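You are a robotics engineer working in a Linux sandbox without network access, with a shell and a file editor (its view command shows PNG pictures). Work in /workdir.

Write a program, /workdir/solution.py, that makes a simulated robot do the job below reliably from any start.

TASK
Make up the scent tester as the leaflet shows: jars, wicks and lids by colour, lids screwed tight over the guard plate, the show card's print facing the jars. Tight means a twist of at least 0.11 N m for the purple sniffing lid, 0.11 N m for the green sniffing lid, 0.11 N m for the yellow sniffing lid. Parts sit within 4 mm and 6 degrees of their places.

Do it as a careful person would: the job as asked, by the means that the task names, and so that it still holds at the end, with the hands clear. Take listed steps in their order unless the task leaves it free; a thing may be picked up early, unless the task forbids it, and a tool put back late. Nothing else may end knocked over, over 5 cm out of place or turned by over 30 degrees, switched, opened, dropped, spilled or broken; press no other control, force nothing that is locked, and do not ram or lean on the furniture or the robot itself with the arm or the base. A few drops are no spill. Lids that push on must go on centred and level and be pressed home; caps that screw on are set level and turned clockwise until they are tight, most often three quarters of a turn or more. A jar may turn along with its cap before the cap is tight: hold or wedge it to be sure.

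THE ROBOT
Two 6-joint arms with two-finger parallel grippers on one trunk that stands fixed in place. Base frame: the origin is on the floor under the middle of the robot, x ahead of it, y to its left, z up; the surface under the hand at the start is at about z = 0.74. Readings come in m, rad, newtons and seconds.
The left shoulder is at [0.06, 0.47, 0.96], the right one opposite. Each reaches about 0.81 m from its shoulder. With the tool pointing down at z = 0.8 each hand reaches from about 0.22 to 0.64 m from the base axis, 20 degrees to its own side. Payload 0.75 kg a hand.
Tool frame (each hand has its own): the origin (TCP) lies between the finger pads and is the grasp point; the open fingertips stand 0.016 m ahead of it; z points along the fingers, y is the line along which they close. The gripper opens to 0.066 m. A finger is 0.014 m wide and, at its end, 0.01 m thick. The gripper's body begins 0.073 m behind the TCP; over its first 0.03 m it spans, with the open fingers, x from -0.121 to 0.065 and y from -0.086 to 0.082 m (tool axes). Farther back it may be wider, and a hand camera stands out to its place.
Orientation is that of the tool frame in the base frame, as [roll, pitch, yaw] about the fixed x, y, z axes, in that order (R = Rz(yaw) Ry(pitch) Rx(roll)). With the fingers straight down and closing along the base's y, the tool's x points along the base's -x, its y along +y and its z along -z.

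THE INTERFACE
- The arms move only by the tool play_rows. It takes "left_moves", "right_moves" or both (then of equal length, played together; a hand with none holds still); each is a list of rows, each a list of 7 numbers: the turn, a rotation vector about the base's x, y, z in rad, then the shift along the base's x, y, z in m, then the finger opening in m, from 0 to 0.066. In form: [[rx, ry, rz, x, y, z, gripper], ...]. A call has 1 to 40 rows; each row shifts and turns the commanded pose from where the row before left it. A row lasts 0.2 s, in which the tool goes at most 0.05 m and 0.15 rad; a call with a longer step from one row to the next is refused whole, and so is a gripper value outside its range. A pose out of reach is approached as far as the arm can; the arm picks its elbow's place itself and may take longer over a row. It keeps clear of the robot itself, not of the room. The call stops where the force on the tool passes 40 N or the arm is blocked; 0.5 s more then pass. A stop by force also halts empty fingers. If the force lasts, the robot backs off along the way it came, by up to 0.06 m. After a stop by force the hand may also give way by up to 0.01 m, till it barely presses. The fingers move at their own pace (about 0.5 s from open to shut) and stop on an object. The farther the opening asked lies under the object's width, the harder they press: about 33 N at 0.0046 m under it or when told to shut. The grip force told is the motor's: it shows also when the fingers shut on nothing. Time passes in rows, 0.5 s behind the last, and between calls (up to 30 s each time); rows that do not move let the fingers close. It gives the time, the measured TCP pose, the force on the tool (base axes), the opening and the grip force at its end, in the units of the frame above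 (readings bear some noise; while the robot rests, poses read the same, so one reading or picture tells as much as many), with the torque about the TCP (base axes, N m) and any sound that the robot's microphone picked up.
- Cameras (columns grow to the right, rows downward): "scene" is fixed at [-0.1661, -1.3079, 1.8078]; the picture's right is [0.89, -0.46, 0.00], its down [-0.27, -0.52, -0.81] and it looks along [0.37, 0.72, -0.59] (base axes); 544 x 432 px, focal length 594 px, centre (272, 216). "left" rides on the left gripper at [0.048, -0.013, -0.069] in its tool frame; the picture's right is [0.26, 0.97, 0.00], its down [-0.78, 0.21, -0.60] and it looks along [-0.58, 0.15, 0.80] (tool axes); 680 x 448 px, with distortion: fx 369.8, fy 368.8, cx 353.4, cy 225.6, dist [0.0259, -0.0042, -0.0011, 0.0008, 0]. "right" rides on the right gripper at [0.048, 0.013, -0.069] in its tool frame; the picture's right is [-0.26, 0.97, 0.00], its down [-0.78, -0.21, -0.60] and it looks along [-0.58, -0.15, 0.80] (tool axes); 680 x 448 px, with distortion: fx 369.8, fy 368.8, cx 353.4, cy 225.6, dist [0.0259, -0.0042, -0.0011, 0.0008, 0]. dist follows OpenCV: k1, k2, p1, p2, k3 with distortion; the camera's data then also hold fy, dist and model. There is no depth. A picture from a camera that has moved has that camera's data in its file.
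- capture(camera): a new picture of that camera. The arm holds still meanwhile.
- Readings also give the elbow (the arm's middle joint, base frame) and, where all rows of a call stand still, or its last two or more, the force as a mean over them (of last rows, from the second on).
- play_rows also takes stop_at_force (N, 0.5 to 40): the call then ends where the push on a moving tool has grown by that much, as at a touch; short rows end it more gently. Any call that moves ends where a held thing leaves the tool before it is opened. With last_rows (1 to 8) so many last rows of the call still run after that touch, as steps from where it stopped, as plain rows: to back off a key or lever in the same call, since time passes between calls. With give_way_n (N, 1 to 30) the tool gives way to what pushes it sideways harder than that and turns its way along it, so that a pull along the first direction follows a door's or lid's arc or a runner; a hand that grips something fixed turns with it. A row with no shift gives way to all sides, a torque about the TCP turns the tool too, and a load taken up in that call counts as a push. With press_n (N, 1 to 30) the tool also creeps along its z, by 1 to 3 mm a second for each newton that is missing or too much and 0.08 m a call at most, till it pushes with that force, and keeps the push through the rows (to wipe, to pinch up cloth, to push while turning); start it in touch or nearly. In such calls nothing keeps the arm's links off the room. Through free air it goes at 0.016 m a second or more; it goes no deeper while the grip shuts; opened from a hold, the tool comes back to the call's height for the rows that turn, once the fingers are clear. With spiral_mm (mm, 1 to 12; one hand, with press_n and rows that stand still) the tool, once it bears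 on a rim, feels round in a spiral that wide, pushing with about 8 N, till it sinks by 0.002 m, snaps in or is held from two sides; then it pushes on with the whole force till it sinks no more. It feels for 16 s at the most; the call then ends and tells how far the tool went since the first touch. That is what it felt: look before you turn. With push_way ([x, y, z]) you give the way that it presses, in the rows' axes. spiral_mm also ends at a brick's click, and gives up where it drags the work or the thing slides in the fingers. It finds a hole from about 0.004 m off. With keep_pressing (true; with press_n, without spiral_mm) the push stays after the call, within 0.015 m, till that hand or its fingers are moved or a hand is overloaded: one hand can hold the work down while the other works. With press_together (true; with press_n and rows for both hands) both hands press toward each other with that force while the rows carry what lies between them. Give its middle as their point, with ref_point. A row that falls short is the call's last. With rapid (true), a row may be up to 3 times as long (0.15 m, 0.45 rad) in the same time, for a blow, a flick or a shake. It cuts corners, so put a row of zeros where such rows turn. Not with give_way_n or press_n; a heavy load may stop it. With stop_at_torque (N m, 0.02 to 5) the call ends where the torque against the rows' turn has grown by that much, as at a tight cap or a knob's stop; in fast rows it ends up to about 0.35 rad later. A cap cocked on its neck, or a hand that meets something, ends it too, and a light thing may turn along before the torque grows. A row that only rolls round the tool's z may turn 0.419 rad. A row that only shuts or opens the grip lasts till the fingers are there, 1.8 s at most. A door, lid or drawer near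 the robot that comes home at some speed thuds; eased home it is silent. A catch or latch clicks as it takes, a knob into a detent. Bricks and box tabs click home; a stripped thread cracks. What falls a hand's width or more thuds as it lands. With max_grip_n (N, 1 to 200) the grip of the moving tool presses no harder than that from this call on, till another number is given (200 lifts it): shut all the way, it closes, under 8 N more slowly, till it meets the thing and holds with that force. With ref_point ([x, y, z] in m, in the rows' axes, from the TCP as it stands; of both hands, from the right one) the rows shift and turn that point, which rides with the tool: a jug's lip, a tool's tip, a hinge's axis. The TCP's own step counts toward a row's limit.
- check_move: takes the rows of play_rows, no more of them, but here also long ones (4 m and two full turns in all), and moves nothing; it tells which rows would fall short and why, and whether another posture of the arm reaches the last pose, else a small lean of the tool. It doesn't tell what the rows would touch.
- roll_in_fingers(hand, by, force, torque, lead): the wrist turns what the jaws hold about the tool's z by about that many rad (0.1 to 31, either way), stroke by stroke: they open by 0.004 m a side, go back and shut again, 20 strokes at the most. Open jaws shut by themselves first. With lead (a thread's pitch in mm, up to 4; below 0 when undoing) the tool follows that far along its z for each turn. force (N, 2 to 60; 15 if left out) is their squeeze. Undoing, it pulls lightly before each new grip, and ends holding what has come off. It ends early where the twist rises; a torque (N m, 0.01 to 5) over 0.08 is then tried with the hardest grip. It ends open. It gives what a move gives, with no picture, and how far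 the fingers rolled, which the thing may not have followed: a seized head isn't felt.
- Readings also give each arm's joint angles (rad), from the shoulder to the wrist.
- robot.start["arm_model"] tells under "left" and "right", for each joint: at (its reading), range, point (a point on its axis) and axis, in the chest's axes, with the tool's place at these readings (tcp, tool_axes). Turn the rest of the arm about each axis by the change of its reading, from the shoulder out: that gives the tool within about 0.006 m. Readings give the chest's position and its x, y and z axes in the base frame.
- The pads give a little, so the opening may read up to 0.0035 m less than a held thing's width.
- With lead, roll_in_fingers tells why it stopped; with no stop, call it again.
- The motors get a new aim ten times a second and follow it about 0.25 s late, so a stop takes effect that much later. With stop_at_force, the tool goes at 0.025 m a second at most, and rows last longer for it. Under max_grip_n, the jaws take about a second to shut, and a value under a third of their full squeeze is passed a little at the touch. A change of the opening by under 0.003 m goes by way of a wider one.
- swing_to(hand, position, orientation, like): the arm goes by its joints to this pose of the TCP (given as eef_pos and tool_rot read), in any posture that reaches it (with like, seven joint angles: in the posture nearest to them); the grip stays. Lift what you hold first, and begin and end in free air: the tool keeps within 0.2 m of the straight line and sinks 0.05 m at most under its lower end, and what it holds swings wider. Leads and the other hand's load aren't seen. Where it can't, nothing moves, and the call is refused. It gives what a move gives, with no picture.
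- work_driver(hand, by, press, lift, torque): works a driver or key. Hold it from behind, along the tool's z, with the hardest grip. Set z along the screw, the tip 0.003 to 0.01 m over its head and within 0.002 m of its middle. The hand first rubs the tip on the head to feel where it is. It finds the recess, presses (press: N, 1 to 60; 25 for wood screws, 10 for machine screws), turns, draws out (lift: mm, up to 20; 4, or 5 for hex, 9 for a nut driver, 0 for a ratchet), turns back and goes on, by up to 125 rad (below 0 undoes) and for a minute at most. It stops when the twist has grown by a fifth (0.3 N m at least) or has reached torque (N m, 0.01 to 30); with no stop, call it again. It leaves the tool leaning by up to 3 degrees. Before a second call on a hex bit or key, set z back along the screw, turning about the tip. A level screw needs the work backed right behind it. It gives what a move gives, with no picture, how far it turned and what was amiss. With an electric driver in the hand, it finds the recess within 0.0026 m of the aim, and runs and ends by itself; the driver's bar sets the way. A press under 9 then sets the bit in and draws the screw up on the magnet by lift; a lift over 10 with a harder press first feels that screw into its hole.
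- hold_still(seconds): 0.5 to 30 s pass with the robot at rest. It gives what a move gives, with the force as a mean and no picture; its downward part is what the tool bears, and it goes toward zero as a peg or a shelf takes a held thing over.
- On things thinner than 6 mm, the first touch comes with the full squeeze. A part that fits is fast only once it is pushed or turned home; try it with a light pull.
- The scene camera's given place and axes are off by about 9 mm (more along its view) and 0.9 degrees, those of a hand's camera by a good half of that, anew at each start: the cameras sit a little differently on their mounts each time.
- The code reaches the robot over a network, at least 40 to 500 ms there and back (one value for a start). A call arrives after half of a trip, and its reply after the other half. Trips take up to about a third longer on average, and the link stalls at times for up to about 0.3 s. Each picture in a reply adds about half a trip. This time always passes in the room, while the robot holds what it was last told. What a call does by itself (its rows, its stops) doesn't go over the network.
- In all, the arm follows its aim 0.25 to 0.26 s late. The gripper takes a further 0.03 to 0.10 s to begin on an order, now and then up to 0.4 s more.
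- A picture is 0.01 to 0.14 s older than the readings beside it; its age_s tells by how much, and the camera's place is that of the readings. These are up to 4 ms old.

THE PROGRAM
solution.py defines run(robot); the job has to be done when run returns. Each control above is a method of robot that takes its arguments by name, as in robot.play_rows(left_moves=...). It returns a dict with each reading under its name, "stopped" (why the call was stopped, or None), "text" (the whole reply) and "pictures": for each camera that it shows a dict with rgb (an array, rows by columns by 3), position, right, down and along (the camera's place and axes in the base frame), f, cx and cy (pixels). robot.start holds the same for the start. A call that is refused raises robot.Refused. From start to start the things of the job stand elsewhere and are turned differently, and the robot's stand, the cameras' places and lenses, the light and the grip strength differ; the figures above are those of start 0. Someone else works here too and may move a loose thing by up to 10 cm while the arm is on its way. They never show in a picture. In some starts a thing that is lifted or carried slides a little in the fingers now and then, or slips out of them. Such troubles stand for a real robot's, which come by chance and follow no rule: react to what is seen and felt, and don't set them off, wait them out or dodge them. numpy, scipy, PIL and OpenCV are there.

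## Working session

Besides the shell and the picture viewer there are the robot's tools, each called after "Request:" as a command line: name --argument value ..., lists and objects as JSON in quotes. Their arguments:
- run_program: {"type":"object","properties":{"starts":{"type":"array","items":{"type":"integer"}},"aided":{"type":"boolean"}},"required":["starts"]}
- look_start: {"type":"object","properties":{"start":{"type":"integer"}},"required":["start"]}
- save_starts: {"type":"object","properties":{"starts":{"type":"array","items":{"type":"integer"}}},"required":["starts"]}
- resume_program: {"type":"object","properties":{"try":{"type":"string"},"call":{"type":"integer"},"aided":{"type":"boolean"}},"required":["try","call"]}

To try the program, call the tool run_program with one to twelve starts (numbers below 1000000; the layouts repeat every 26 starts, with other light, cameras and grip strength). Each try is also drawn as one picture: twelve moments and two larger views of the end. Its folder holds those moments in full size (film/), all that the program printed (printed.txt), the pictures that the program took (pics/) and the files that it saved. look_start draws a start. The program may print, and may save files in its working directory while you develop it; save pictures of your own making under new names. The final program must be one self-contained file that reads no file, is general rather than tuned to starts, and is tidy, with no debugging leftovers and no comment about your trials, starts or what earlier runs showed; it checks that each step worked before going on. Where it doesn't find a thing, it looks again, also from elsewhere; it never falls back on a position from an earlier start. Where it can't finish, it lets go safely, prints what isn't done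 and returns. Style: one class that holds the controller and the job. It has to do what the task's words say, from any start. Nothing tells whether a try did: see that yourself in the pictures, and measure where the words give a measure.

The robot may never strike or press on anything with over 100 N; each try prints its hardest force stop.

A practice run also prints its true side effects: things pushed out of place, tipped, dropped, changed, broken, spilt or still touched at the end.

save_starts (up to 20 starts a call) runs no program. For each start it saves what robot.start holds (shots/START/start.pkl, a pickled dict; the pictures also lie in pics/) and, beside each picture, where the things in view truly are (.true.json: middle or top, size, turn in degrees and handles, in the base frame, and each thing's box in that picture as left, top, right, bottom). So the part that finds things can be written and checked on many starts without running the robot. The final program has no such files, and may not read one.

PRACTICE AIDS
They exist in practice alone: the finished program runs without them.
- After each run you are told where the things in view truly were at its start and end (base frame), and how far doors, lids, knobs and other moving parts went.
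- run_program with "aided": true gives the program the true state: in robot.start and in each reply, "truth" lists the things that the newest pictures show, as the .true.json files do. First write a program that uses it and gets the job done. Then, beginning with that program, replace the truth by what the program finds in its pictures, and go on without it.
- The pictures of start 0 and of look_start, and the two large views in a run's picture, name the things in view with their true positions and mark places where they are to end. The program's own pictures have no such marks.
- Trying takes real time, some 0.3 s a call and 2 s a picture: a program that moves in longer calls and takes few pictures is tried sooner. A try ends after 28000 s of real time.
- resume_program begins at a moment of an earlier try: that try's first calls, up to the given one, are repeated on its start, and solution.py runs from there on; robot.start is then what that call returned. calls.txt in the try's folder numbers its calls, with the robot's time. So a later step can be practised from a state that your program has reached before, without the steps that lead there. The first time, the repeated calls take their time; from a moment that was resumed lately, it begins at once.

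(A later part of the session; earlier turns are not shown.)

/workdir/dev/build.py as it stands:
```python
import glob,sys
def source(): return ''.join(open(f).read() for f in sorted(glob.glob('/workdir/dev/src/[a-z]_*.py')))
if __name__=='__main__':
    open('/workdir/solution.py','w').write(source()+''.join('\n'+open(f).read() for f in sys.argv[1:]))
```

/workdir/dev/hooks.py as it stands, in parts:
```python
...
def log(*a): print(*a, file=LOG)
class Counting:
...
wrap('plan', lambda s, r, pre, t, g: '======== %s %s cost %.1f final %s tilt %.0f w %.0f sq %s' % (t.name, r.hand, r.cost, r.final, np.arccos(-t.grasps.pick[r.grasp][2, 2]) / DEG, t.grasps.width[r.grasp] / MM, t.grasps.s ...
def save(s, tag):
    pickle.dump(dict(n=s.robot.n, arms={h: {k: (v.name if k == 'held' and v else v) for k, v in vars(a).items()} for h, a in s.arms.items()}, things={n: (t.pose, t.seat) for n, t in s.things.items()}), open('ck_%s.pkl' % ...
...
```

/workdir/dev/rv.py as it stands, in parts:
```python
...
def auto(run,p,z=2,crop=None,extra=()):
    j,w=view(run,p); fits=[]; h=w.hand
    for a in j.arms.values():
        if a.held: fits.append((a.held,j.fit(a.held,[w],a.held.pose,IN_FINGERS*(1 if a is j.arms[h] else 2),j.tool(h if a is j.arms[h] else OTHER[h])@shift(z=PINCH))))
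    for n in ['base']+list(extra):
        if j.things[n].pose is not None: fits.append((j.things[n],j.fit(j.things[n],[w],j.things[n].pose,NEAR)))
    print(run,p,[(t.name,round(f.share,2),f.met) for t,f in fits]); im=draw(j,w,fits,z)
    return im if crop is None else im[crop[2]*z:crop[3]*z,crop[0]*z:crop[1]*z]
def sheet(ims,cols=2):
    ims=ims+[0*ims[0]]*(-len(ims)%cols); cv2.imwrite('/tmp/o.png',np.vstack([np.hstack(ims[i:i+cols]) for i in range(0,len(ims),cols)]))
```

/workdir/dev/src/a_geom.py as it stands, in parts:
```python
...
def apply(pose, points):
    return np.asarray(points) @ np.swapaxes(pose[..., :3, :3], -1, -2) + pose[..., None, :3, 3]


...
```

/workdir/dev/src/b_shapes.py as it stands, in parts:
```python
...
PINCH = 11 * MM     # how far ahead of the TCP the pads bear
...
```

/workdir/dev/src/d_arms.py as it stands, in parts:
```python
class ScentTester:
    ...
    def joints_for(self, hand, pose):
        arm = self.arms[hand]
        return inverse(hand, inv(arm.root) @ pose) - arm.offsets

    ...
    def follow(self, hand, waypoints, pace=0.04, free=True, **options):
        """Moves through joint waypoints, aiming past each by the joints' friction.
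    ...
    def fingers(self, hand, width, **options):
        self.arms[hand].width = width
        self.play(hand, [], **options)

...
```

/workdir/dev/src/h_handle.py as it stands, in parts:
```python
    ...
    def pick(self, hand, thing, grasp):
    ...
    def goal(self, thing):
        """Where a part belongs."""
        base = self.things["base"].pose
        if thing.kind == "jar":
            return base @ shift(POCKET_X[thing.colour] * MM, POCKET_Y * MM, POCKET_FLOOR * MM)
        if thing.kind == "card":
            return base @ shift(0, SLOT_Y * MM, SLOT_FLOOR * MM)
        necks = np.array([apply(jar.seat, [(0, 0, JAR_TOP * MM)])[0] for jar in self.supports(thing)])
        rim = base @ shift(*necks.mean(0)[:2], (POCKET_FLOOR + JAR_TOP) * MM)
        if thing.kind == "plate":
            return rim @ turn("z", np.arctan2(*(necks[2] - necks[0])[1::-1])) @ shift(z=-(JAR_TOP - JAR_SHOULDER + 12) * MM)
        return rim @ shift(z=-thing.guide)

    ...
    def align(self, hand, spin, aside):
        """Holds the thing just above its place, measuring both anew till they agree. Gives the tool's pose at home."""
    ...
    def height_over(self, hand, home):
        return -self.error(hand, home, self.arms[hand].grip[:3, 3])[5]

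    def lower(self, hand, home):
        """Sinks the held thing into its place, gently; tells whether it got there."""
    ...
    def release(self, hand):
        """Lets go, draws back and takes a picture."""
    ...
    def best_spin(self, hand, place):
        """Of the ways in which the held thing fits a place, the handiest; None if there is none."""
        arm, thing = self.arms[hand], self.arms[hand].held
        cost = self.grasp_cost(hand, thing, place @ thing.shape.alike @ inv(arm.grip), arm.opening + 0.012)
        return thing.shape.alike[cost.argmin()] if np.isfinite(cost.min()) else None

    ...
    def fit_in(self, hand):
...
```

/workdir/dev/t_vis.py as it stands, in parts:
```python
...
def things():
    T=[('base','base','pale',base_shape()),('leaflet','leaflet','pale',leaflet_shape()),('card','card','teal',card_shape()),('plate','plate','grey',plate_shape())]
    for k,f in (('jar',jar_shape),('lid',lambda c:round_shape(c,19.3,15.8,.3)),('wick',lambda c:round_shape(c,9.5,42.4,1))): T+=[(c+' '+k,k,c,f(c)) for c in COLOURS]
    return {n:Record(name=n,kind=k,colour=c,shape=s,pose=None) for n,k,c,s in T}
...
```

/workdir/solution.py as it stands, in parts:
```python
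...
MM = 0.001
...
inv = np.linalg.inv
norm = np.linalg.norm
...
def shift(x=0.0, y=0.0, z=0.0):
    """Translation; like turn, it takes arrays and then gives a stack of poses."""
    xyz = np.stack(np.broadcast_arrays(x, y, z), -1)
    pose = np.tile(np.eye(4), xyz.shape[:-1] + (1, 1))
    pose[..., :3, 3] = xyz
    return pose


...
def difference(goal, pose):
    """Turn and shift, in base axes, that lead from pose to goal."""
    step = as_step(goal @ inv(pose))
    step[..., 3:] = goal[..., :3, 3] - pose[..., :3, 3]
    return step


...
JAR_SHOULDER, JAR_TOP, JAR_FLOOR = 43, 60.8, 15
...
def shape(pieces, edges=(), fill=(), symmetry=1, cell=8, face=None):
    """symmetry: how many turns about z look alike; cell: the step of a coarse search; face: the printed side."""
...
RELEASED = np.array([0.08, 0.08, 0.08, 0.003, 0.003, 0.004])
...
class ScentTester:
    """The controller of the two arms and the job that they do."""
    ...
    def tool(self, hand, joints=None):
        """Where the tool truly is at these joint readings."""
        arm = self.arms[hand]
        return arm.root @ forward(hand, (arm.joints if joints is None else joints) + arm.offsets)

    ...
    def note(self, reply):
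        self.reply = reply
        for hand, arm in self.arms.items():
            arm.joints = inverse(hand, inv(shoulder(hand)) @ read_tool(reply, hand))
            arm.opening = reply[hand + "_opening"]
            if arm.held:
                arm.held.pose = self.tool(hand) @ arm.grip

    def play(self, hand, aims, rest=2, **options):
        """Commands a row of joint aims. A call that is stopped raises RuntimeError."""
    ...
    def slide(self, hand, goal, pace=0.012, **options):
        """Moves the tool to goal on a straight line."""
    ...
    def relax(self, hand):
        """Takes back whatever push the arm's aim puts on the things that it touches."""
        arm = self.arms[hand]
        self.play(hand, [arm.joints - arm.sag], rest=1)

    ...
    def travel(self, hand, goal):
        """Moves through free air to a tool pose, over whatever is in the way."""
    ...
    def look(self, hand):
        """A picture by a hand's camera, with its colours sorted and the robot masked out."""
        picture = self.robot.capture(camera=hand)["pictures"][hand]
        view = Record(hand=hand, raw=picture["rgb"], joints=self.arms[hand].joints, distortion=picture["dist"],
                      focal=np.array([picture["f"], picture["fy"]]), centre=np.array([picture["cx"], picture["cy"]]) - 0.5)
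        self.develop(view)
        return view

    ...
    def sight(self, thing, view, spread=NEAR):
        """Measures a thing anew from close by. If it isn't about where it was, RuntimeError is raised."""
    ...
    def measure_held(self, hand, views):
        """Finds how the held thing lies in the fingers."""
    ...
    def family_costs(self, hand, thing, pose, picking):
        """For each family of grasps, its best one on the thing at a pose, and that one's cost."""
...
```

```bash
cd /workdir/runs; tail -32 010_start15/log.txt | sed -E 's/ +/ /g' | cut -c1-170; tail -3 010_start15/calls.txt; cat 010_start15/printed.txt; sed -n '266,270p' 010_start15/calls.txt
```

```text
 354 p96 610.7 slide r[ -0.2 -0.3 0.1] t[ -0.8 0.5 0.2] F[ 1.80 -1.00 -5.50] M[ 0.05 0.09 -0.02]
 355 p97 610.7 measure_held share 0.87 met 241 n1 r[ 0.1 1.0 -0.1] t[ -0.0 -0.0 -0.2]
 355 p97 610.7 sight base share 0.79 met 81 n2 r[ 0.0 -0.0 -0.0] t[ 0.1 -0.2 -0.1]
 355 p97 610.7 sight purple jar share 0.00 met 0 n3 r[ 0.0 -0.0 -0.0] t[ 0.0 0.0 0.0] seat r[ 0.4 0.5 179.6] t[ -65.4 -8.3 12.3]
 355 p97 610.7 sight green jar share 0.00 met 0 n4 r[ 0.0 -0.0 0.0] t[ 0.0 0.0 0.0] seat r[ 0.1 -0.4 0.1] t[ 1.1 -10.0 11.9]
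 355 p97 610.7 sight yellow jar share 0.00 met 0 n5 r[ -0.0 -0.0 -0.0] t[ 0.0 0.0 0.0] seat r[ 0.2 -0.3 0.0] t[ 66.9 -10.2 11.9]
 360 p97 617.4 settle r[ 0.4 0.1 0.3] t[ -1.0 0.1 -2.7]
 361 p98 617.4 measure_held share 0.87 met 242 n1 r[ 0.0 0.0 -0.0] t[ -0.0 0.0 -0.0]
 361 p98 617.4 sight base share 0.77 met 88 n2 r[ 0.2 0.1 -0.2] t[ -0.1 0.1 -0.2]
 361 p98 617.4 sight purple jar share 0.00 met 0 n3 r[ 0.0 0.0 0.0] t[ 0.0 0.0 0.0] seat r[ 0.4 0.5 179.6] t[ -65.4 -8.3 12.3]
 361 p98 617.4 sight green jar share 0.00 met 0 n4 r[ -0.0 -0.0 -0.0] t[ 0.0 0.0 0.0] seat r[ 0.1 -0.4 0.1] t[ 1.1 -10.0 11.9]
 361 p98 617.4 sight yellow jar share 0.00 met 0 n5 r[ -0.0 -0.0 0.0] t[ 0.0 0.0 0.0] seat r[ 0.2 -0.3 0.0] t[ 66.9 -10.2 11.9]
 366 p98 624.2 settle r[ 0.2 -0.2 -0.3] t[ 0.1 0.2 -0.2]
 367 p99 624.2 measure_held share 0.89 met 233 n1 r[ 0.0 -0.0 -0.0] t[ -0.0 0.0 0.0]
 367 p99 624.2 sight base share 0.98 met 105 n2 r[ -0.2 -0.0 0.3] t[ -0.4 0.2 0.1]
 367 p99 624.2 sight purple jar share 0.00 met 0 n3 r[ 0.0 -0.0 -0.0] t[ 0.0 0.0 0.0] seat r[ 0.4 0.5 179.6] t[ -65.4 -8.3 12.3]
 367 p99 624.2 sight green jar share 0.00 met 0 n4 r[ 0.0 -0.0 -0.0] t[ 0.0 0.0 0.0] seat r[ 0.1 -0.4 0.1] t[ 1.1 -10.0 11.9]
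 367 p99 624.2 sight yellow jar share 0.00 met 0 n5 r[ 0.0 0.0 0.0] t[ 0.0 0.0 0.0] seat r[ 0.2 -0.3 0.0] t[ 66.9 -10.2 11.9]
 368 p99 626.4 slide r[ 0.7 0.5 -0.1] t[ -1.3 1.8 -8.2] F[ -1.50 3.30 15.00] M[ 0.29 0.23 -0.17]
 368 p99 626.4 lower False 19.6
 370 p99 628.7 slide r[ -0.2 -0.1 -0.3] t[ 0.0 -0.2 -2.1] F[ -0.70 -0.30 -6.40] M[ -0.02 -0.19 0.19]
Traceback (most recent call last):
 File "solution.py", line 1262, in run
 try: s.bring(s.things[n]); break
 ~~~~~~~^^^^^^^^^^^^^
 File "solution.py", line 1188, in bring
 return self.fit_in(plan.hand)
 ~~~~~~~~~~~^^^^^^^^^^^
 File "solution.py", line 1175, in fit_in
 raise RuntimeError(f"the {thing.name} won't go into its place")
RuntimeError: the plate won't go into its place

368 626.4 s play_rows
369 627.4 s play_rows
370 628.7 s play_rows
calibrated True
missing []
plate the plate won't go into its place

         ~~~~~~~^^^^^^^^^^^^^
  File "solution.py", line 1188, in bring
    return self.fit_in(plan.hand)
           ~~~~~~~~~~~^^^^^^^^^^^
  File "solution.py", line 1175, in fit_in
    raise RuntimeError(f"the {thing.name} won't go into its place")
RuntimeError: the plate won't go into its place

370 99 628.7
266 503.3 s play_rows
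267 504.5 s play_rows
268 504.6 s capture
269 509.0 s play_rows
270 509.1 s capture
```

View /workdir/runs/010_start15/film.png

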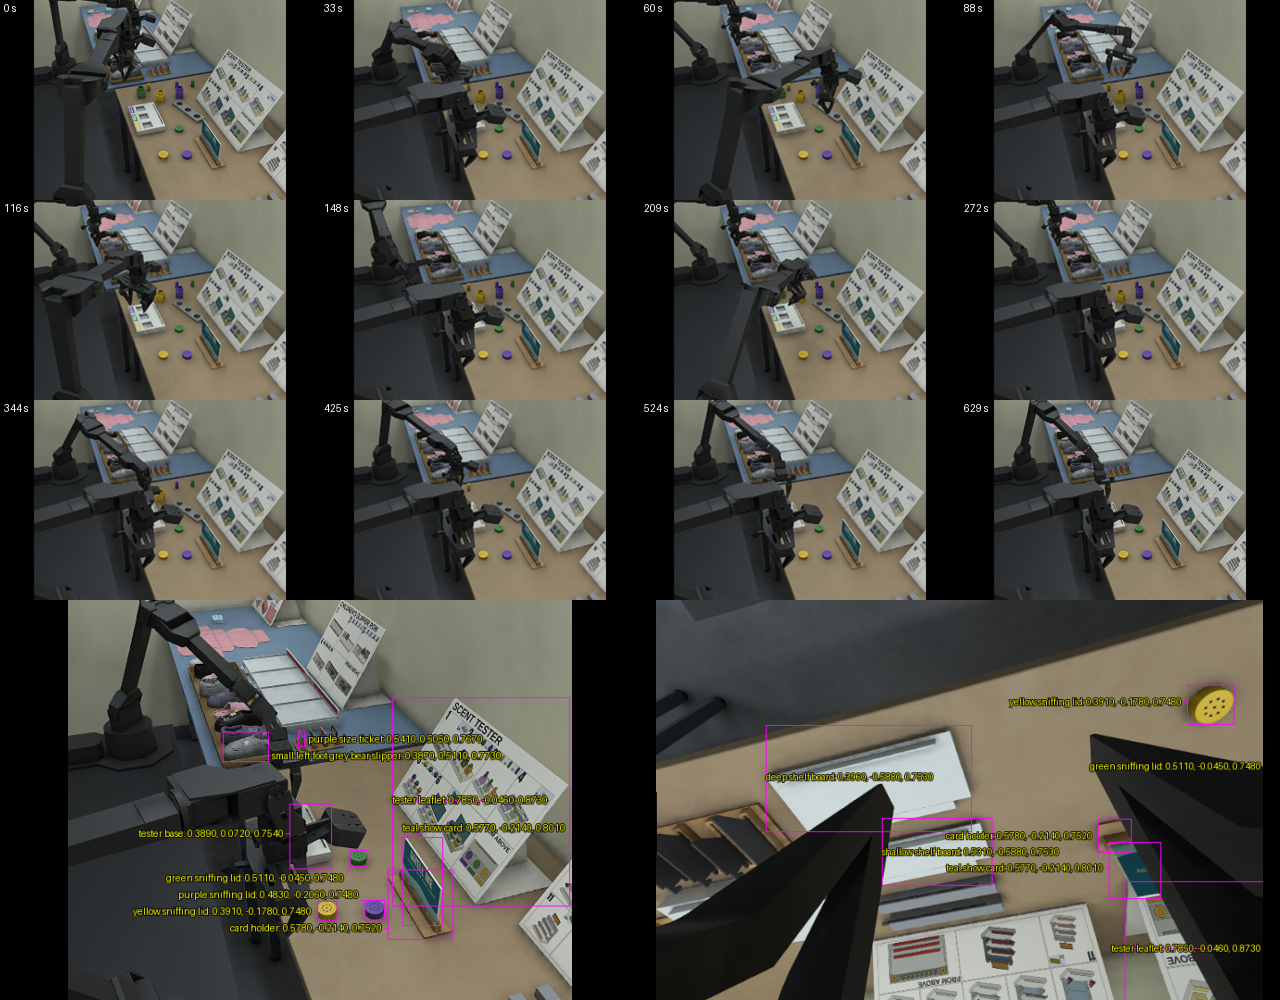

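```bash
cd /workdir/runs; sed -n '/======== plate/,$p' 010_start15/log.txt | grep -E 'plan|slide|lower|fingers' | sed -E 's/ +/ /g' | cut -c1-150 | head -40; cat /workdir/dev/t_n.py; ls /workdir/runs/009_start0 /workdir/start0
```

```text
 268 p82 504.5 plan ======== plate left cost 2.6 final True tilt 23 w 49 sq True
 274 p84 513.9 slide r[ 0.1 0.3 -0.1] t[ -0.1 0.8 -0.5] F[-12.90 6.00 3.50] M[ 0.07 0.24 -0.08]
 278 p84 518.9 fingers 0.0 -> 48.7 30.7N
 279 p84 520.5 slide r[ -0.2 -0.4 0.1] t[ 0.2 0.0 3.2] F[ 16.70 -8.80 -5.80] M[ 0.10 -0.03 0.00]
 303 p88 550.0 slide r[ 0.4 0.4 -0.1] t[ -1.7 1.9 -7.1] F[ -1.90 3.20 11.30] M[ 0.41 0.33 -0.18]
 303 p88 550.0 lower False 18.3
 305 p88 552.2 slide r[ -0.3 0.0 -0.0] t[ -0.2 -0.2 0.5] F[ 5.90 -5.20 -6.20] M[ -0.06 -0.16 0.11]
 313 p90 560.7 slide r[ 0.0 -0.4 -0.1] t[ 0.6 -0.5 0.9] F[ 0.60 -1.00 2.50] M[ 0.11 0.20 -0.09]
 314 p90 562.1 slide r[ 0.3 -0.1 -0.1] t[ -0.5 0.4 -4.8] F[ -2.40 3.20 13.10] M[ 0.22 0.33 -0.13]
 315 p90 563.5 slide r[ 0.7 -0.1 -0.4] t[ -1.0 1.6 -10.0] F[ -4.30 6.00 20.30] M[ 0.25 0.48 -0.07]
 316 p90 565.3 slide r[ 1.3 -0.0 -0.3] t[ -1.1 2.1 -15.3] F[ -8.00 11.70 27.40] M[ 0.16 0.49 -0.04]
 316 p90 565.3 lower False 2.4
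 318 p90 567.9 slide r[ -0.1 -0.5 -0.3] t[ -1.1 -0.3 0.5] F[ 1.30 -0.40 -6.30] M[ -0.06 -0.19 0.11]
 326 p92 576.4 slide r[ 0.8 0.3 -0.2] t[ -1.7 2.2 -8.4] F[ -6.60 5.00 12.30] M[ 0.29 0.36 -0.12]
 326 p92 576.4 lower False 19.8
 328 p92 578.7 slide r[ -0.2 -0.3 -0.3] t[ -0.3 -0.1 1.1] F[ -0.70 -0.90 -7.30] M[ -0.07 -0.19 0.17]
 336 p94 587.2 slide r[ -0.1 0.1 0.0] t[ -0.2 -0.6 -0.5] F[ 0.40 0.60 1.80] M[ 0.14 0.18 -0.14]
 337 p94 588.6 slide r[ 0.3 0.3 -0.2] t[ -0.8 0.2 -5.3] F[ -0.60 3.30 10.40] M[ 0.31 0.37 -0.22]
 338 p94 590.1 slide r[ 0.7 0.2 -0.3] t[ -1.1 2.0 -9.9] F[-13.00 13.90 17.80] M[ 0.08 0.29 0.06]
 339 p94 591.9 slide r[ 1.2 0.2 -0.4] t[ -1.4 1.9 -15.6] F[-12.60 15.40 25.60] M[ 0.14 0.30 0.02]
 339 p94 591.9 lower False 2.7
 341 p94 594.7 slide r[ -0.1 -0.1 -0.3] t[ 1.0 0.6 -2.1] F[ -0.30 0.80 -6.40] M[ -0.04 -0.19 0.14]
 349 p96 603.2 slide r[ -0.3 -0.0 0.2] t[ 0.1 -0.9 2.5] F[ 0.60 -0.10 1.40] M[ 0.14 0.22 -0.16]
 350 p96 604.7 slide r[ 0.4 -0.1 -0.4] t[ -0.5 1.6 -4.9] F[ -3.90 6.50 17.40] M[ 0.25 0.48 -0.11]
 351 p96 606.1 slide r[ 1.1 -0.1 -0.5] t[ -0.7 2.9 -9.7] F[ -6.20 9.10 21.60] M[ 0.22 0.57 -0.06]
 352 p96 607.9 slide r[ 1.2 -0.0 -0.5] t[ -0.9 3.0 -15.6] F[-16.00 15.30 26.20] M[ 0.05 0.50 0.08]
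 352 p96 607.9 lower False 2.6
 354 p96 610.7 slide r[ -0.2 -0.3 0.1] t[ -0.8 0.5 0.2] F[ 1.80 -1.00 -5.50] M[ 0.05 0.09 -0.02]
 368 p99 626.4 slide r[ 0.7 0.5 -0.1] t[ -1.3 1.8 -8.2] F[ -1.50 3.30 15.00] M[ 0.29 0.23 -0.17]
 368 p99 626.4 lower False 19.6
 370 p99 628.7 slide r[ -0.2 -0.1 -0.3] t[ 0.0 -0.2 -2.1] F[ -0.70 -0.30 -6.40] M[ -0.02 -0.19 0.19]
 return self.fit_in(plan.hand)
import pickle,glob,numpy as np
np.set_printoptions(linewidth=200,formatter={'float':lambda v:'%6.2f'%v})
R=[r for f in glob.glob('/workdir/runs/009_*/log.pkl') for r in pickle.load(open(f,'rb'))]
for k in (0,1):
  for i in range(-1,8):
    E=np.array([np.r_[r[5]*1e3,r[4]*57.3] for r in R if r[2]==i and r[1]%2==k]); print(k,i,len(E),'rms',np.sqrt((E**2).mean(0)),'mean',E.mean(0)[:3],'med',np.median(abs(E),0)[:3])
/workdir/runs/009_start0:
calls.txt
film
film.png
log.pkl
pics
printed.txt
solution.py
views.pkl

/workdir/start0:
pics
```

```bash
cd /workdir/dev; python3 - <<'E'
import re
s=open('hooks.py').read()
i=s.index('def save(s, tag):')
s=s[:i]+'''def dump(s): return dict(n=s.robot.n, pics=s.robot.pics, arms={h: {k: (v.name if k == 'held' and v else v) for k, v in vars(a).items()} for h, a in s.arms.items()}, poses={n: t.pose for n, t in s.things.items()}, seats={n: t.seat for n, t in s.things.items()}, extra={n: {k: v for k, v in vars(t).items() if k not in ('shape', 'grasps', 'pose', 'seat', 'guide')} for n, t in s.things.items()})
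def save(s, tag):
    pickle.dump(dump(s), open('ck_%s.pkl' % tag.replace(' ', '_'), 'wb')); log('CHECKPOINT', tag, s.robot.n)
def load(robot, f):
    c = pickle.load(open('/workdir/runs/' + f, 'rb'))
    start = robot.start; robot.start = pickle.load(open('/workdir/shots/0/start.pkl', 'rb')); s = ScentTester(robot); robot.start = start
    for n, t in s.things.items():
        t.pose, t.seat = c['poses'].get(n), c['seats'].get(n); vars(t).update(c.get('extra', {}).get(n, {}))
    for h, a in c['arms'].items(): vars(s.arms[h]).update(a)
    for a in s.arms.values(): a.held = s.things[a.held] if a.held else None
    robot.n = c['n']; s.play('left', [], rest=1); return s
'''
open('hooks.py','w').write(s)
s=open('src/h_handle.py').read()
s=s.replace("shift(z=-(JAR_TOP - JAR_SHOULDER + 12) * MM)","shift(z=-thing.guide - 0.0096)")
open('src/h_handle.py','w').write(s)
E
cat > e8.py <<'E'
def run(robot):
    robot = Counting(robot); s = load(robot, '010_start15/v/090.pkl')
    try:
        h = 'left'; arm = s.arms[h]; th = arm.held
        homes = s.goal(th) @ th.shape.alike @ inv(arm.grip)
        home = homes[norm(difference(homes, s.tool(h))[:, :3], axis=1).argmin()]
        if not s.lower(h, home):
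            s.relax(h); s.slide(h, shift(z=th.guide + .008) @ home); s.fit_in(h)
        else:
            v = s.release(h); th.seat = inv(s.things['base'].pose) @ th.pose; s.sight(s.things['base'], v); s.sight(th, v, RELEASED)
        save(s, 'plate')
        th = s.things['yellow lid']; h = 'right'; arm = s.arms[h]
        tb = th.grasps; idx, cost = s.family_costs(h, th, th.pose, True)
        g = idx[abs(tb.pick[idx][:, 2, 2]).argmax()]
        s.pick(h, th, g)
        spin = s.best_spin(h, s.goal(th))
        s.travel(h, shift(z=th.guide + 0.02) @ s.goal(th) @ spin @ inv(arm.grip))
        home = s.align(h, spin, np.zeros(3)); s.look(h); save(s, 'lidabove')
        for z in (6, 3, 0, -3, -6):
            s.slide(h, shift(z=z * MM) @ home, pace=0.004, free=False); s.measure_held(h, [s.look(h)]); log('height', s.height_over(h, home) / MM)
            if s.height_over(h, home) / MM > z + 3: break
        save(s, 'lidon')
        for k in range(3):
            r = robot.roll_in_fingers(hand=h, by=3.0, force=15, torque=0.15, lead=2.5); s.note(r); log(r['text'][:600]); log([k for k in r if not k.startswith(('left', 'right'))])
            th.pose = s.goal(th); arm.held = None; v = s.look(h); log(robot.truth.get('yellow sniffing lid'))
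            try: s.sight(s.things['base'], v); s.sight(th, v, RELEASED)
            except RuntimeError: pass
    except Exception: log(traceback.format_exc()); print(traceback.format_exc()[-300:])
    print(robot.n, robot.pics, robot.clock)
E
python3 build.py hooks.py e8.py; python3 -c "
import ast;ast.parse(open('/workdir/solution.py').read())"; python3 -c "
import pickle;print(pickle.load(open('/workdir/runs/010_start15/v/090.pkl','rb'))['n'])"
```

```text
312
```

Request:
resume_program --try "010_start15" --call 312 --aided true

```text
start 15: the program ran to its end; ended at 757 s after 59 calls; force stops 0; side effects: none; picture: runs/011_start15/film.png
truly, at the start (base frame, m): tester base middle [0.389, 0.073, 0.754], turned -91.0 degrees; purple scent jar middle [0.614, 0.212, 0.77], turned -110.0 degrees; purple scent wick middle [0.632, 0.295, 0.762], turned 73.0 degrees; green scent jar middle [0.421, 0.279, 0.77], turned -178.0 degrees; green scent wick middle [0.723, 0.284, 0.762], turned 109.0 degrees; yellow scent jar middle [0.507, 0.206, 0.77], turned -130.0 degrees; yellow scent wick middle [0.477, 0.325, 0.762], turned -105.0 degrees; guard plate middle [0.604, 0.071, 0.747], turned 108.0 degrees; teal show card middle [0.577, -0.214, 0.801], turned -92.0 degrees; purple sniffing lid middle [0.483, -0.206, 0.748], turned 108.0 degrees; green sniffing lid middle [0.511, -0.045, 0.748], turned 82.0 degrees; yellow sniffing lid middle [0.391, -0.178, 0.748], turned -103.0 degrees; small left-foot grey bear slipper middle [0.387, 0.511, 0.773], turned -88.0 degrees; purple size ticket middle [0.541, 0.505, 0.767], turned -90.0 degrees; grey size ticket middle [0.577, 0.505, 0.767], turned -90.0 degrees; pink size ticket middle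 [0.613, 0.505, 0.767], turned -90.0 degrees
truly, at the end (base frame, m): tester base middle [0.389, 0.073, 0.754], turned -91.0 degrees; purple scent jar middle [0.381, 0.138, 0.782], turned -91.0 degrees; purple scent wick middle [0.381, 0.139, 0.788], turned 59.0 degrees; green scent jar middle [0.379, 0.072, 0.782], turned 89.0 degrees; green scent wick middle [0.379, 0.072, 0.788], turned 16.0 degrees; yellow scent jar middle [0.378, 0.006, 0.782], turned 179.0 degrees; yellow scent wick middle [0.377, 0.006, 0.788], turned -144.0 degrees; guard plate middle [0.38, 0.071, 0.792], turned 89.0 degrees; teal show card middle [0.577, -0.214, 0.801], turned -92.0 degrees; purple sniffing lid middle [0.483, -0.206, 0.748], turned 108.0 degrees; green sniffing lid middle [0.511, -0.045, 0.748], turned 82.0 degrees; yellow sniffing lid middle [0.378, 0.006, 0.813], turned 6.0 degrees; small left-foot grey bear slipper middle [0.387, 0.511, 0.773], turned -88.0 degrees; card holder middle [0.578, -0.214, 0.752], turned -92.0 degrees; small right-foot purple rabbit slipper middle [0.388, 0.608, 0.768], turned 85.0 degrees; tester leaflet middle [0.785, -0.046, 0.873], turned -91.0 degrees
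371 13 757.0
```

```bash
cd /workdir/runs; sed -E 's/ +/ /g' 011_start15/log.txt | cut -c1-700 | grep -vE 'sight (purple|green) jar' | tail -75
```

```text
 362 p8 620.3 slide r[ -0.3 0.1 -0.4] t[ -0.4 -0.4 -1.5] F[ 7.00 12.60 -1.40] M[ -0.26 0.07 -0.01]
 363 p9 620.3 measure_held share 1.00 met 22 n1 r[ -0.1 0.8 0.0] t[ 0.3 0.2 0.2]
height 7.467757774111572
 364 p9 622.2 slide r[ -0.4 0.1 -0.0] t[ -0.8 -0.3 -3.7] F[ -2.70 -5.10 -0.30] M[ 0.08 0.05 0.04]
 365 p10 622.2 measure_held share 0.96 met 22 n1 r[ -0.0 -0.1 -0.0] t[ 0.0 0.0 -0.0]
height 6.667744030418699
CHECKPOINT lidon 365
 STOP 366 the arm has no room for the strokes
clock: 652.0
left_eef_pos: [0.2427, 0.4201, 1.0279]
left_tool_rot: [-3.105, 0.005, -3.091]
left_force: [0.5, -0.5, -0.5]
left_moment: [0.02, 0.01, -0.02]
left_opening: 0.0647
left_finger_force: 0.1
left_joint angles: [0.23, -0.574, 0.0, 2.201, 0.035, 1.501, 0.278]
left_elbow: [-0.0493, 0.4956, 1.2437]
right_eef_pos: [0.3806, 0.0056, 0.8246]
right_tool_rot: [3.084, -0.002, 1.089]
right_force: [-5.8, -7.0, 0.1]
right_moment: [0.18, -0.24, -0.02]
right_opening: 0.0379
right_finger_force: 13.2
right_joint angles: [0.997, 0.949, 0.0, 0.831, -0.058, 1.354, 3.061]
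right_elbow: [0.2105, -0.2338, 1.083
['stopped', 'text', 'clock', 'chest position', 'chest axes', 'fingers rolled', 'strokes', 'truth', 'pictures']
{'name': 'yellow sniffing lid', 'centre': [0.378, 0.007, 0.814], 'size': [0.039, 0.039, 0.016], 'yaw': 110.0, 'tilt': 0, 'foot_top_z': [0.806, 0.822]}
 367 p11 652.0 sight base share 0.94 met 112 n1 r[ 0.1 -0.0 0.0] t[ -0.9 -0.5 0.0]
 367 p11 652.0 sight yellow lid share 1.00 met 21 n2 r[ 0.2 1.4 -0.0] t[ -0.7 -0.6 1.0]
 STOP 368 the force on the tool changed by as much as was asked; the commanded pose is now the measured one
clock: 691.8
left_eef_pos: [0.2427, 0.4199, 1.0284]
left_tool_rot: [-3.103, 0.007, -3.091]
left_force: [-0.1, 0.5, 1.3]
left_moment: [0.03, 0.03, -0.03]
left_opening: 0.0647
left_finger_force: 0.0
left_joint angles: [0.23, -0.576, 0.0, 2.201, 0.035, 1.501, 0.278]
left_elbow: [-0.0486, 0.494, 1.2445]
right_eef_pos: [0.3808, 0.0048, 0.8214]
right_tool_rot: [-3.122, 0.051, 2.754]
right_force: [3.8, 4.8, -1.5]
right_moment: [0.25, -0.06, 0.01]
right_opening: 0.0659
right_finger_force: 0.0
right_joint angles: [0.995, 0.969, 0.0, 0.803, -0.052, 1.381, 1.393]
right_elbow: [0.2133, -0.2349, 1.081]
che
['stopped', 'text', 'clock', 'chest position', 'chest axes', 'fingers rolled', 'strokes', 'truth', 'pictures']
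{'name': 'yellow sniffing lid', 'centre': [0.378, 0.007, 0.814], 'size': [0.039, 0.039, 0.016], 'yaw': 110.0, 'tilt': 0, 'foot_top_z': [0.806, 0.822]}
 369 p12 691.8 sight base share 0.97 met 107 n1 r[ 0.0 -0.0 0.1] t[ 0.9 -0.3 0.2]
 369 p12 691.8 sight yellow lid share 1.00 met 41 n2 r[ -1.1 -1.5 0.0] t[ 0.7 0.6 1.9]
 STOP 370 the force on the tool changed by as much as was asked; the commanded pose is now the measured one
clock: 757.0
left_eef_pos: [0.2426, 0.4199, 1.0286]
left_tool_rot: [-3.103, 0.007, -3.091]
left_force: [1.0, -0.5, -0.1]
left_moment: [0.02, 0.03, 0.01]
left_opening: 0.0647
left_finger_force: 0.0
left_joint angles: [0.23, -0.578, 0.0, 2.201, 0.035, 1.501, 0.279]
left_elbow: [-0.0486, 0.494, 1.2445]
right_eef_pos: [0.3816, 0.009, 0.8504]
right_tool_rot: [-3.1, 0.026, -2.944]
right_force: [-1.1, -2.1, -0.6]
right_moment: [0.13, -0.15, 0.0]
right_opening: 0.066
right_finger_force: 0.0
right_joint angles: [0.997, 0.967, 0.0, 0.709, -0.047, 1.478, 0.803]
right_elbow: [0.2133, -0.2349, 1.081]
chest
['stopped', 'text', 'clock', 'chest position', 'chest axes', 'fingers rolled', 'strokes', 'truth', 'pictures']
{'name': 'yellow sniffing lid', 'centre': [0.378, 0.006, 0.813], 'size': [0.039, 0.039, 0.016], 'yaw': 6.0, 'tilt': 0, 'foot_top_z': [0.805, 0.821]}
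 371 p13 757.0 sight base share 0.95 met 132 n1 r[ -0.0 0.0 0.0] t[ 0.1 0.3 -0.3]
 371 p13 757.0 sight yellow lid share 0.98 met 48 n2 r[ -0.0 -1.7 -0.0] t[ -0.6 0.6 1.5]
```

```bash
cd /workdir/runs; sed -E 's/ +/ /g' 011_start15/log.txt | cut -c1-200 | grep -vE 'sight (purple|green) jar' | head -62; tail -8 011_start15/calls.txt
```

```text
 314 p0 559.1 slide r[ 0.1 -0.0 0.2] t[ -0.6 0.4 -1.7] F[ 0.80 0.30 4.80] M[ -0.08 0.17 -0.18]
 315 p0 560.5 slide r[ 0.2 -0.2 0.0] t[ -0.1 0.5 -3.2] F[ -0.70 0.50 9.00] M[ 0.28 0.19 -0.10]
 315 p0 560.5 lower True 0.4
 317 p0 562.8 fingers 65.0 -> 64.7 0.0N
 318 p0 564.2 slide r[ -0.2 -0.6 -0.2] t[ 0.4 -1.2 -0.4] F[ 3.10 -3.70 -5.40] M[ -0.09 -0.15 0.14]
 319 p0 565.6 slide r[ -0.1 -0.3 -0.1] t[ -1.7 -0.7 -2.0] F[ 0.30 -1.50 -6.20] M[ -0.08 -0.22 0.12]
 320 p0 566.7 fingers 66.0 -> 64.7 0.2N
 321 p1 566.7 sight base share 0.98 met 268 n1 r[ -0.0 -0.0 -0.1] t[ -0.1 0.0 0.2]
 321 p1 566.7 sight plate share 0.97 met 170 n2 r[ 0.1 -0.4 0.2] t[ -0.3 0.9 -1.1] seat r[ -0.4 -0.1 179.0] t[ 1.0 -10.0 44.7]
CHECKPOINT plate 321
 322 p1 571.5 travel left r[ -0.2 2.8 -0.6] t[ -1.7 -3.1 -7.9] q[ 0.23 -0.57 2.20 0.03 1.50 0.28]
 323 p1 574.7 travel right r[ 0.5 -1.2 -0.6] t[ 6.2 0.5 10.3] q[ 0.74 0.55 1.69 -0.05 0.94 -0.09]
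 324 p2 574.7 sight yellow lid share 0.94 met 64 n1 r[ 0.0 0.0 0.0] t[ -0.3 -0.1 0.6]
 328 p2 580.0 settle r[ -0.2 0.1 0.0] t[ 0.4 0.6 0.7]
 329 p3 580.0 sight yellow lid share 0.93 met 63 n1 r[ 0.0 0.0 0.0] t[ 0.0 0.4 -0.1]
 330 p3 581.8 slide r[ -0.5 0.4 0.1] t[ -1.3 -0.1 -1.6] F[ -1.60 -0.10 3.80] M[ -0.16 0.20 -0.02]
 333 p3 585.6 settle r[ -0.1 -0.2 0.3] t[ 1.0 -0.1 1.2]
 334 p3 586.8 fingers 0.0 -> 38.0 31.0N
 335 p3 588.4 slide r[ 0.1 -0.3 -0.0] t[ 1.7 1.0 0.8] F[ -0.70 0.10 -5.70] M[ 0.17 -0.20 0.01]
 336 p3 592.3 travel right r[ 0.2 0.2 1.0] t[ 1.3 -1.3 3.2] q[ 1.00 0.95 0.75 -0.06 1.46 -0.03]
 337 p4 592.3 measure_held share 1.00 met 26 n1 r[ 0.1 0.2 -0.0] t[ -0.5 -0.1 -1.3]
 337 p4 592.3 sight base share 0.97 met 209 n2 r[ -0.0 0.1 0.1] t[ -0.3 1.3 -0.1]
 337 p4 592.3 sight yellow jar share 0.00 met 0 n3 r[ 0.0 -0.0 -0.0] t[ 0.0 0.0 0.0] seat r[ 0.2 -0.3 0.0] t[ 66.9 -10.2 11.9]
 342 p4 598.9 settle r[ 0.3 -0.0 0.1] t[ 0.7 0.9 5.5]
 343 p5 598.9 measure_held share 1.00 met 22 n1 r[ -0.1 -1.3 0.0] t[ 0.6 0.0 -0.4]
 343 p5 598.9 sight base share 0.99 met 209 n2 r[ -0.0 0.0 -0.0] t[ 0.2 -0.4 -0.3]
 343 p5 598.9 sight yellow jar share 0.00 met 0 n3 r[ -0.0 -0.0 -0.0] t[ 0.0 0.0 0.0] seat r[ 0.2 -0.3 0.0] t[ 66.9 -10.2 11.9]
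 348 p5 605.4 settle r[ -0.2 0.4 -0.0] t[ -0.5 -0.3 -0.8]
 349 p6 605.4 measure_held share 0.96 met 23 n1 r[ -0.0 1.9 0.0] t[ -0.4 -0.2 0.1]
 349 p6 605.4 sight base share 1.00 met 213 n2 r[ -0.0 0.0 0.0] t[ -0.1 -0.0 0.0]
 349 p6 605.4 sight yellow jar share 0.00 met 0 n3 r[ -0.0 0.0 -0.0] t[ 0.0 0.0 0.0] seat r[ 0.2 -0.3 0.0] t[ 66.9 -10.2 11.9]
 354 p6 611.9 settle r[ 0.4 -0.1 0.1] t[ 0.1 0.5 0.4]
 355 p7 611.9 measure_held share 0.96 met 22 n1 r[ -0.1 0.5 0.0] t[ 0.0 -0.1 -0.2]
 355 p7 611.9 sight base share 1.00 met 211 n2 r[ -0.0 0.0 0.0] t[ -0.0 0.0 -0.0]
 355 p7 611.9 sight yellow jar share 0.00 met 0 n3 r[ -0.0 -0.0 0.0] t[ 0.0 0.0 0.0] seat r[ 0.2 -0.3 0.0] t[ 66.9 -10.2 11.9]
 360 p7 618.5 settle r[ 0.4 -0.1 0.1] t[ -0.3 -0.1 -1.0]
CHECKPOINT lidabove 361
 362 p8 620.3 slide r[ -0.3 0.1 -0.4] t[ -0.4 -0.4 -1.5] F[ 7.00 12.60 -1.40] M[ -0.26 0.07 -0.01]
 363 p9 620.3 measure_held share 1.00 met 22 n1 r[ -0.1 0.8 0.0] t[ 0.3 0.2 0.2]
height 7.467757774111572
 364 p9 622.2 slide r[ -0.4 0.1 -0.0] t[ -0.8 -0.3 -3.7] F[ -2.70 -5.10 -0.30] M[ 0.08 0.05 0.04]
 365 p10 622.2 measure_held share 0.96 met 22 n1 r[ -0.0 -0.1 -0.0] t[ 0.0 0.0 -0.0]
height 6.667744030418699
CHECKPOINT lidon 365
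 STOP 366 the arm has no room for the strokes
clock: 652.0
left_eef_pos: [0.2427, 0.4201, 1.0279]
left_tool_rot: [-3.105, 0.005, -3.091]
left_force: [0.5, -0.5, -0.5]
left_moment: [0.02, 0.01, -0.02]
left_opening: 0.0647
left_finger_force: 0.1
left_joint angles: [0.23, -0.574, 0.0, 2.201, 0.035, 1.501, 0.278]
left_elbow: [-0.0493, 0.4956, 1.2437]
right_eef_pos: [0.3806, 0.0056, 0.8246]
right_tool_rot: [3.084, -0.002, 1.089]
right_force: [-5.8, -7.0, 0.1]
right_moment: [0.18, -0.24, -0.02]
right_opening: 0.0379
right_finger_force: 13.2
right_joint angles: [0.997, 0.949, 0.0, 0.831, -0.058, 1.354, 3.061]
right_elbow: [0.2105, -0.2338, 1.083
364 622.2 s play_rows
365 622.4 s capture
366 652.0 s roll_in_fingers
367 652.1 s capture
368 691.8 s roll_in_fingers
369 691.9 s capture
370 757.0 s roll_in_fingers
371 757.2 s capture
```

```bash
cd /workdir/dev; python3 - <<'E'
from rv import *
sheet([auto('011_start15',p,z=1,extra=['plate','yellow lid']) for p in (2,7,10,13)])
E
```

```text
011_start15 2 [('base', 0.95, 41), ('plate', 0.0, 0), ('yellow lid', 0.94, 64)]
011_start15 7 [('yellow lid', 0.96, 22), ('base', 1.0, 211), ('plate', 0.41, 34), ('yellow lid', 0.96, 22)]
011_start15 10 [('yellow lid', 0.96, 22), ('base', 0.99, 213), ('plate', 1.0, 74), ('yellow lid', 0.96, 22)]
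011_start15 13 [('base', 0.95, 132), ('plate', 0.92, 91), ('yellow lid', 0.98, 49)]
```

View /tmp/o.png

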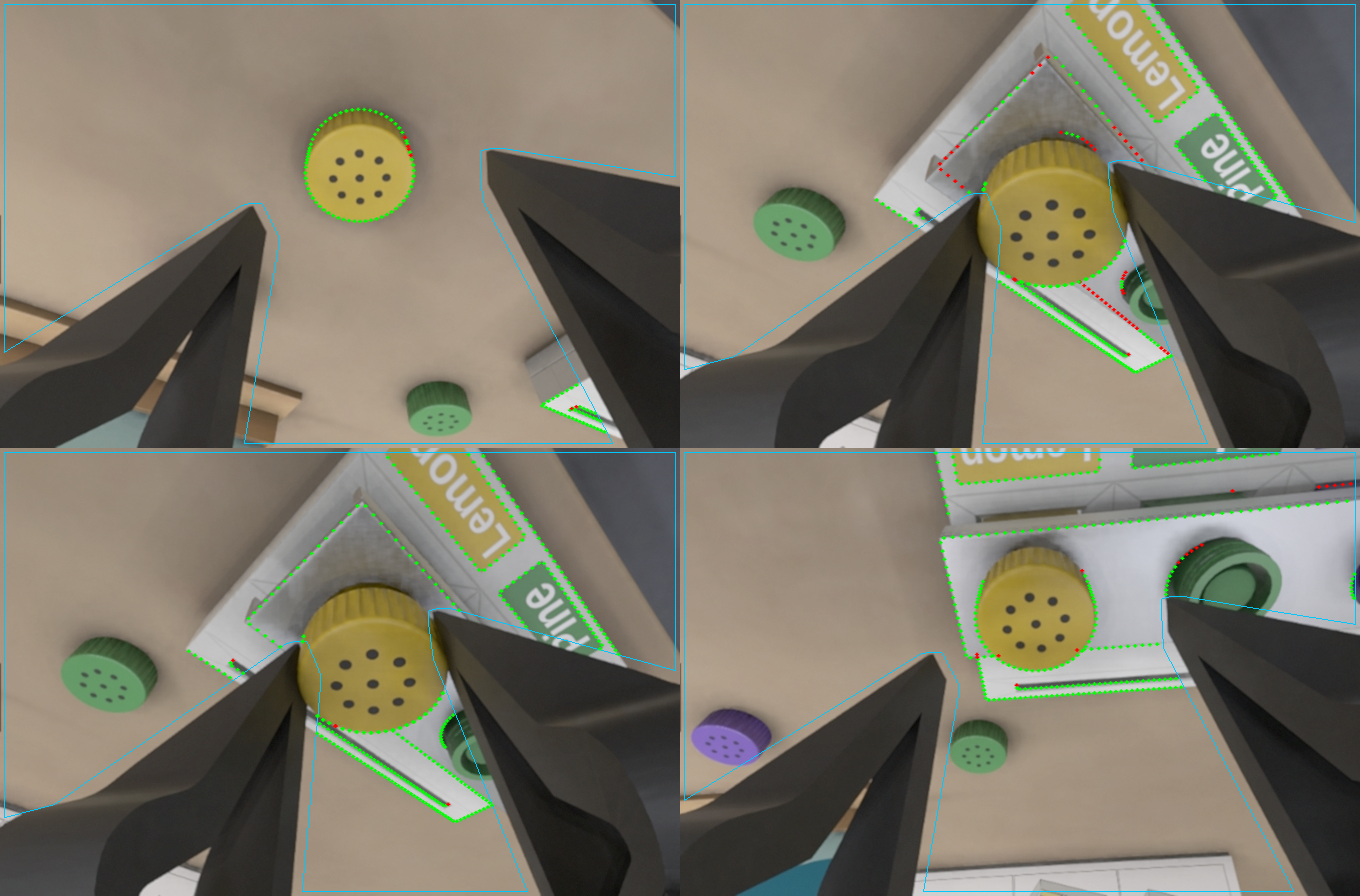

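```bash
cd /workdir/dev; cat > e9.py <<'E'
def run(robot):
    robot = Counting(robot); s = load(robot, '011_start15/ck_lidon.pkl')
    try:
        h = 'right'; arm = s.arms[h]; th = arm.held; axis = s.goal(th)
        def line(tag):
            r = s.reply; T = s.tool(h); p = apply(inv(axis), apply(T, [(0, 0, PINCH)]))[0] / MM
            log('%s %d q6 %.2f lag %5.1f p %s F %s M %s op %.1f g %.1f' % (tag, robot.n, arm.joints[5], (arm.aim[5] - arm.joints[5] + arm.sag[5]) * 1e3, p, np.array(r[h + '_force']), np.array(r[h + '_moment']), arm.opening / MM, r[h + '_finger_force']))
        def pic():
            s.look(h); t = robot.truth['yellow sniffing lid']; b = robot.truth['tester base']; log('   TRUE', t['centre'], t['yaw'], t['tilt'], 'base', b['centre'], b['yaw'])
        def step(d, down):
            T = s.tool(h); G = shift(*(axis[:2, 3] - apply(T, [(0, 0, PINCH)])[0][:2]) * .5, -down) @ T
            q = s.joints_for(h, G); q[5] = arm.joints[5] + d
            s.follow(h, [q], pace=0.06, free=False)
        pic()
        for k in range(7):
            step(.4, .004); line('A')
            if k % 2 == 0: pic()
        for rep, grip in enumerate((8, 8, 8, 15, 30)):
            s.relax(h); arm.held = None; s.fingers(h, .052)
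            q = arm.joints.copy(); q[5] = -1.5; s.follow(h, [q], pace=.08); line('back')
            s.fingers(h, 0.0, max_grip_n=grip, rest=6); line('grip'); pic()
            for k in range(10 if rep < 3 else 6):
                step(.4, .003); line('B')
                if k % 2: pic()
    except Exception: log(traceback.format_exc()); print(traceback.format_exc()[-300:])
    print(robot.n, robot.pics, robot.clock)
E
python3 build.py hooks.py e9.py
```

```text
(no output)
```

Request:
resume_program --try "011_start15" --call 365 --aided true

```text
start 15: the program ran to its end; ended at 781 s after 101 calls; force stops 0; side effects: none; picture: runs/012_start15/film.png
truly, at the start (base frame, m): tester base middle [0.389, 0.073, 0.754], turned -91.0 degrees; purple scent jar middle [0.614, 0.212, 0.77], turned -110.0 degrees; purple scent wick middle [0.632, 0.295, 0.762], turned 73.0 degrees; green scent jar middle [0.421, 0.279, 0.77], turned -178.0 degrees; green scent wick middle [0.723, 0.284, 0.762], turned 109.0 degrees; yellow scent jar middle [0.507, 0.206, 0.77], turned -130.0 degrees; yellow scent wick middle [0.477, 0.325, 0.762], turned -105.0 degrees; guard plate middle [0.604, 0.071, 0.747], turned 108.0 degrees; teal show card middle [0.577, -0.214, 0.801], turned -92.0 degrees; purple sniffing lid middle [0.483, -0.206, 0.748], turned 108.0 degrees; green sniffing lid middle [0.511, -0.045, 0.748], turned 82.0 degrees; yellow sniffing lid middle [0.391, -0.178, 0.748], turned -103.0 degrees; small left-foot grey bear slipper middle [0.387, 0.511, 0.773], turned -88.0 degrees; purple size ticket middle [0.541, 0.505, 0.767], turned -90.0 degrees; grey size ticket middle [0.577, 0.505, 0.767], turned -90.0 degrees; pink size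 ticket middle [0.613, 0.505, 0.767], turned -90.0 degrees
truly, at the end (base frame, m): tester base middle [0.372, 0.031, 0.754], turned -91.0 degrees; purple scent jar middle [0.363, 0.097, 0.782], turned -91.0 degrees; purple scent wick middle [0.363, 0.096, 0.788], turned 62.0 degrees; green scent jar middle [0.362, 0.031, 0.782], turned 89.0 degrees; green scent wick middle [0.362, 0.031, 0.788], turned 22.0 degrees; yellow scent jar middle [0.362, -0.035, 0.782], turned 179.0 degrees; guard plate middle [0.363, 0.03, 0.792], turned 89.0 degrees; teal show card middle [0.577, -0.214, 0.801], turned -92.0 degrees; purple sniffing lid middle [0.483, -0.206, 0.748], turned 108.0 degrees; green sniffing lid middle [0.511, -0.045, 0.748], turned 82.0 degrees; yellow sniffing lid middle [0.362, -0.035, 0.813], turned -23.0 degrees; card holder middle [0.578, -0.214, 0.752], turned -92.0 degrees; small left-foot grey bear slipper middle [0.387, 0.511, 0.773], turned -88.0 degrees; small right-foot purple rabbit slipper middle [0.388, 0.608, 0.768], turned 85.0 degrees; tester leaflet middle [0.785, -0.046, 0.873], turned -91.0 degrees; purple size ticket middle [0.541, 0.505, 0.767], turned -90.0 degrees
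466 31 781.2
```

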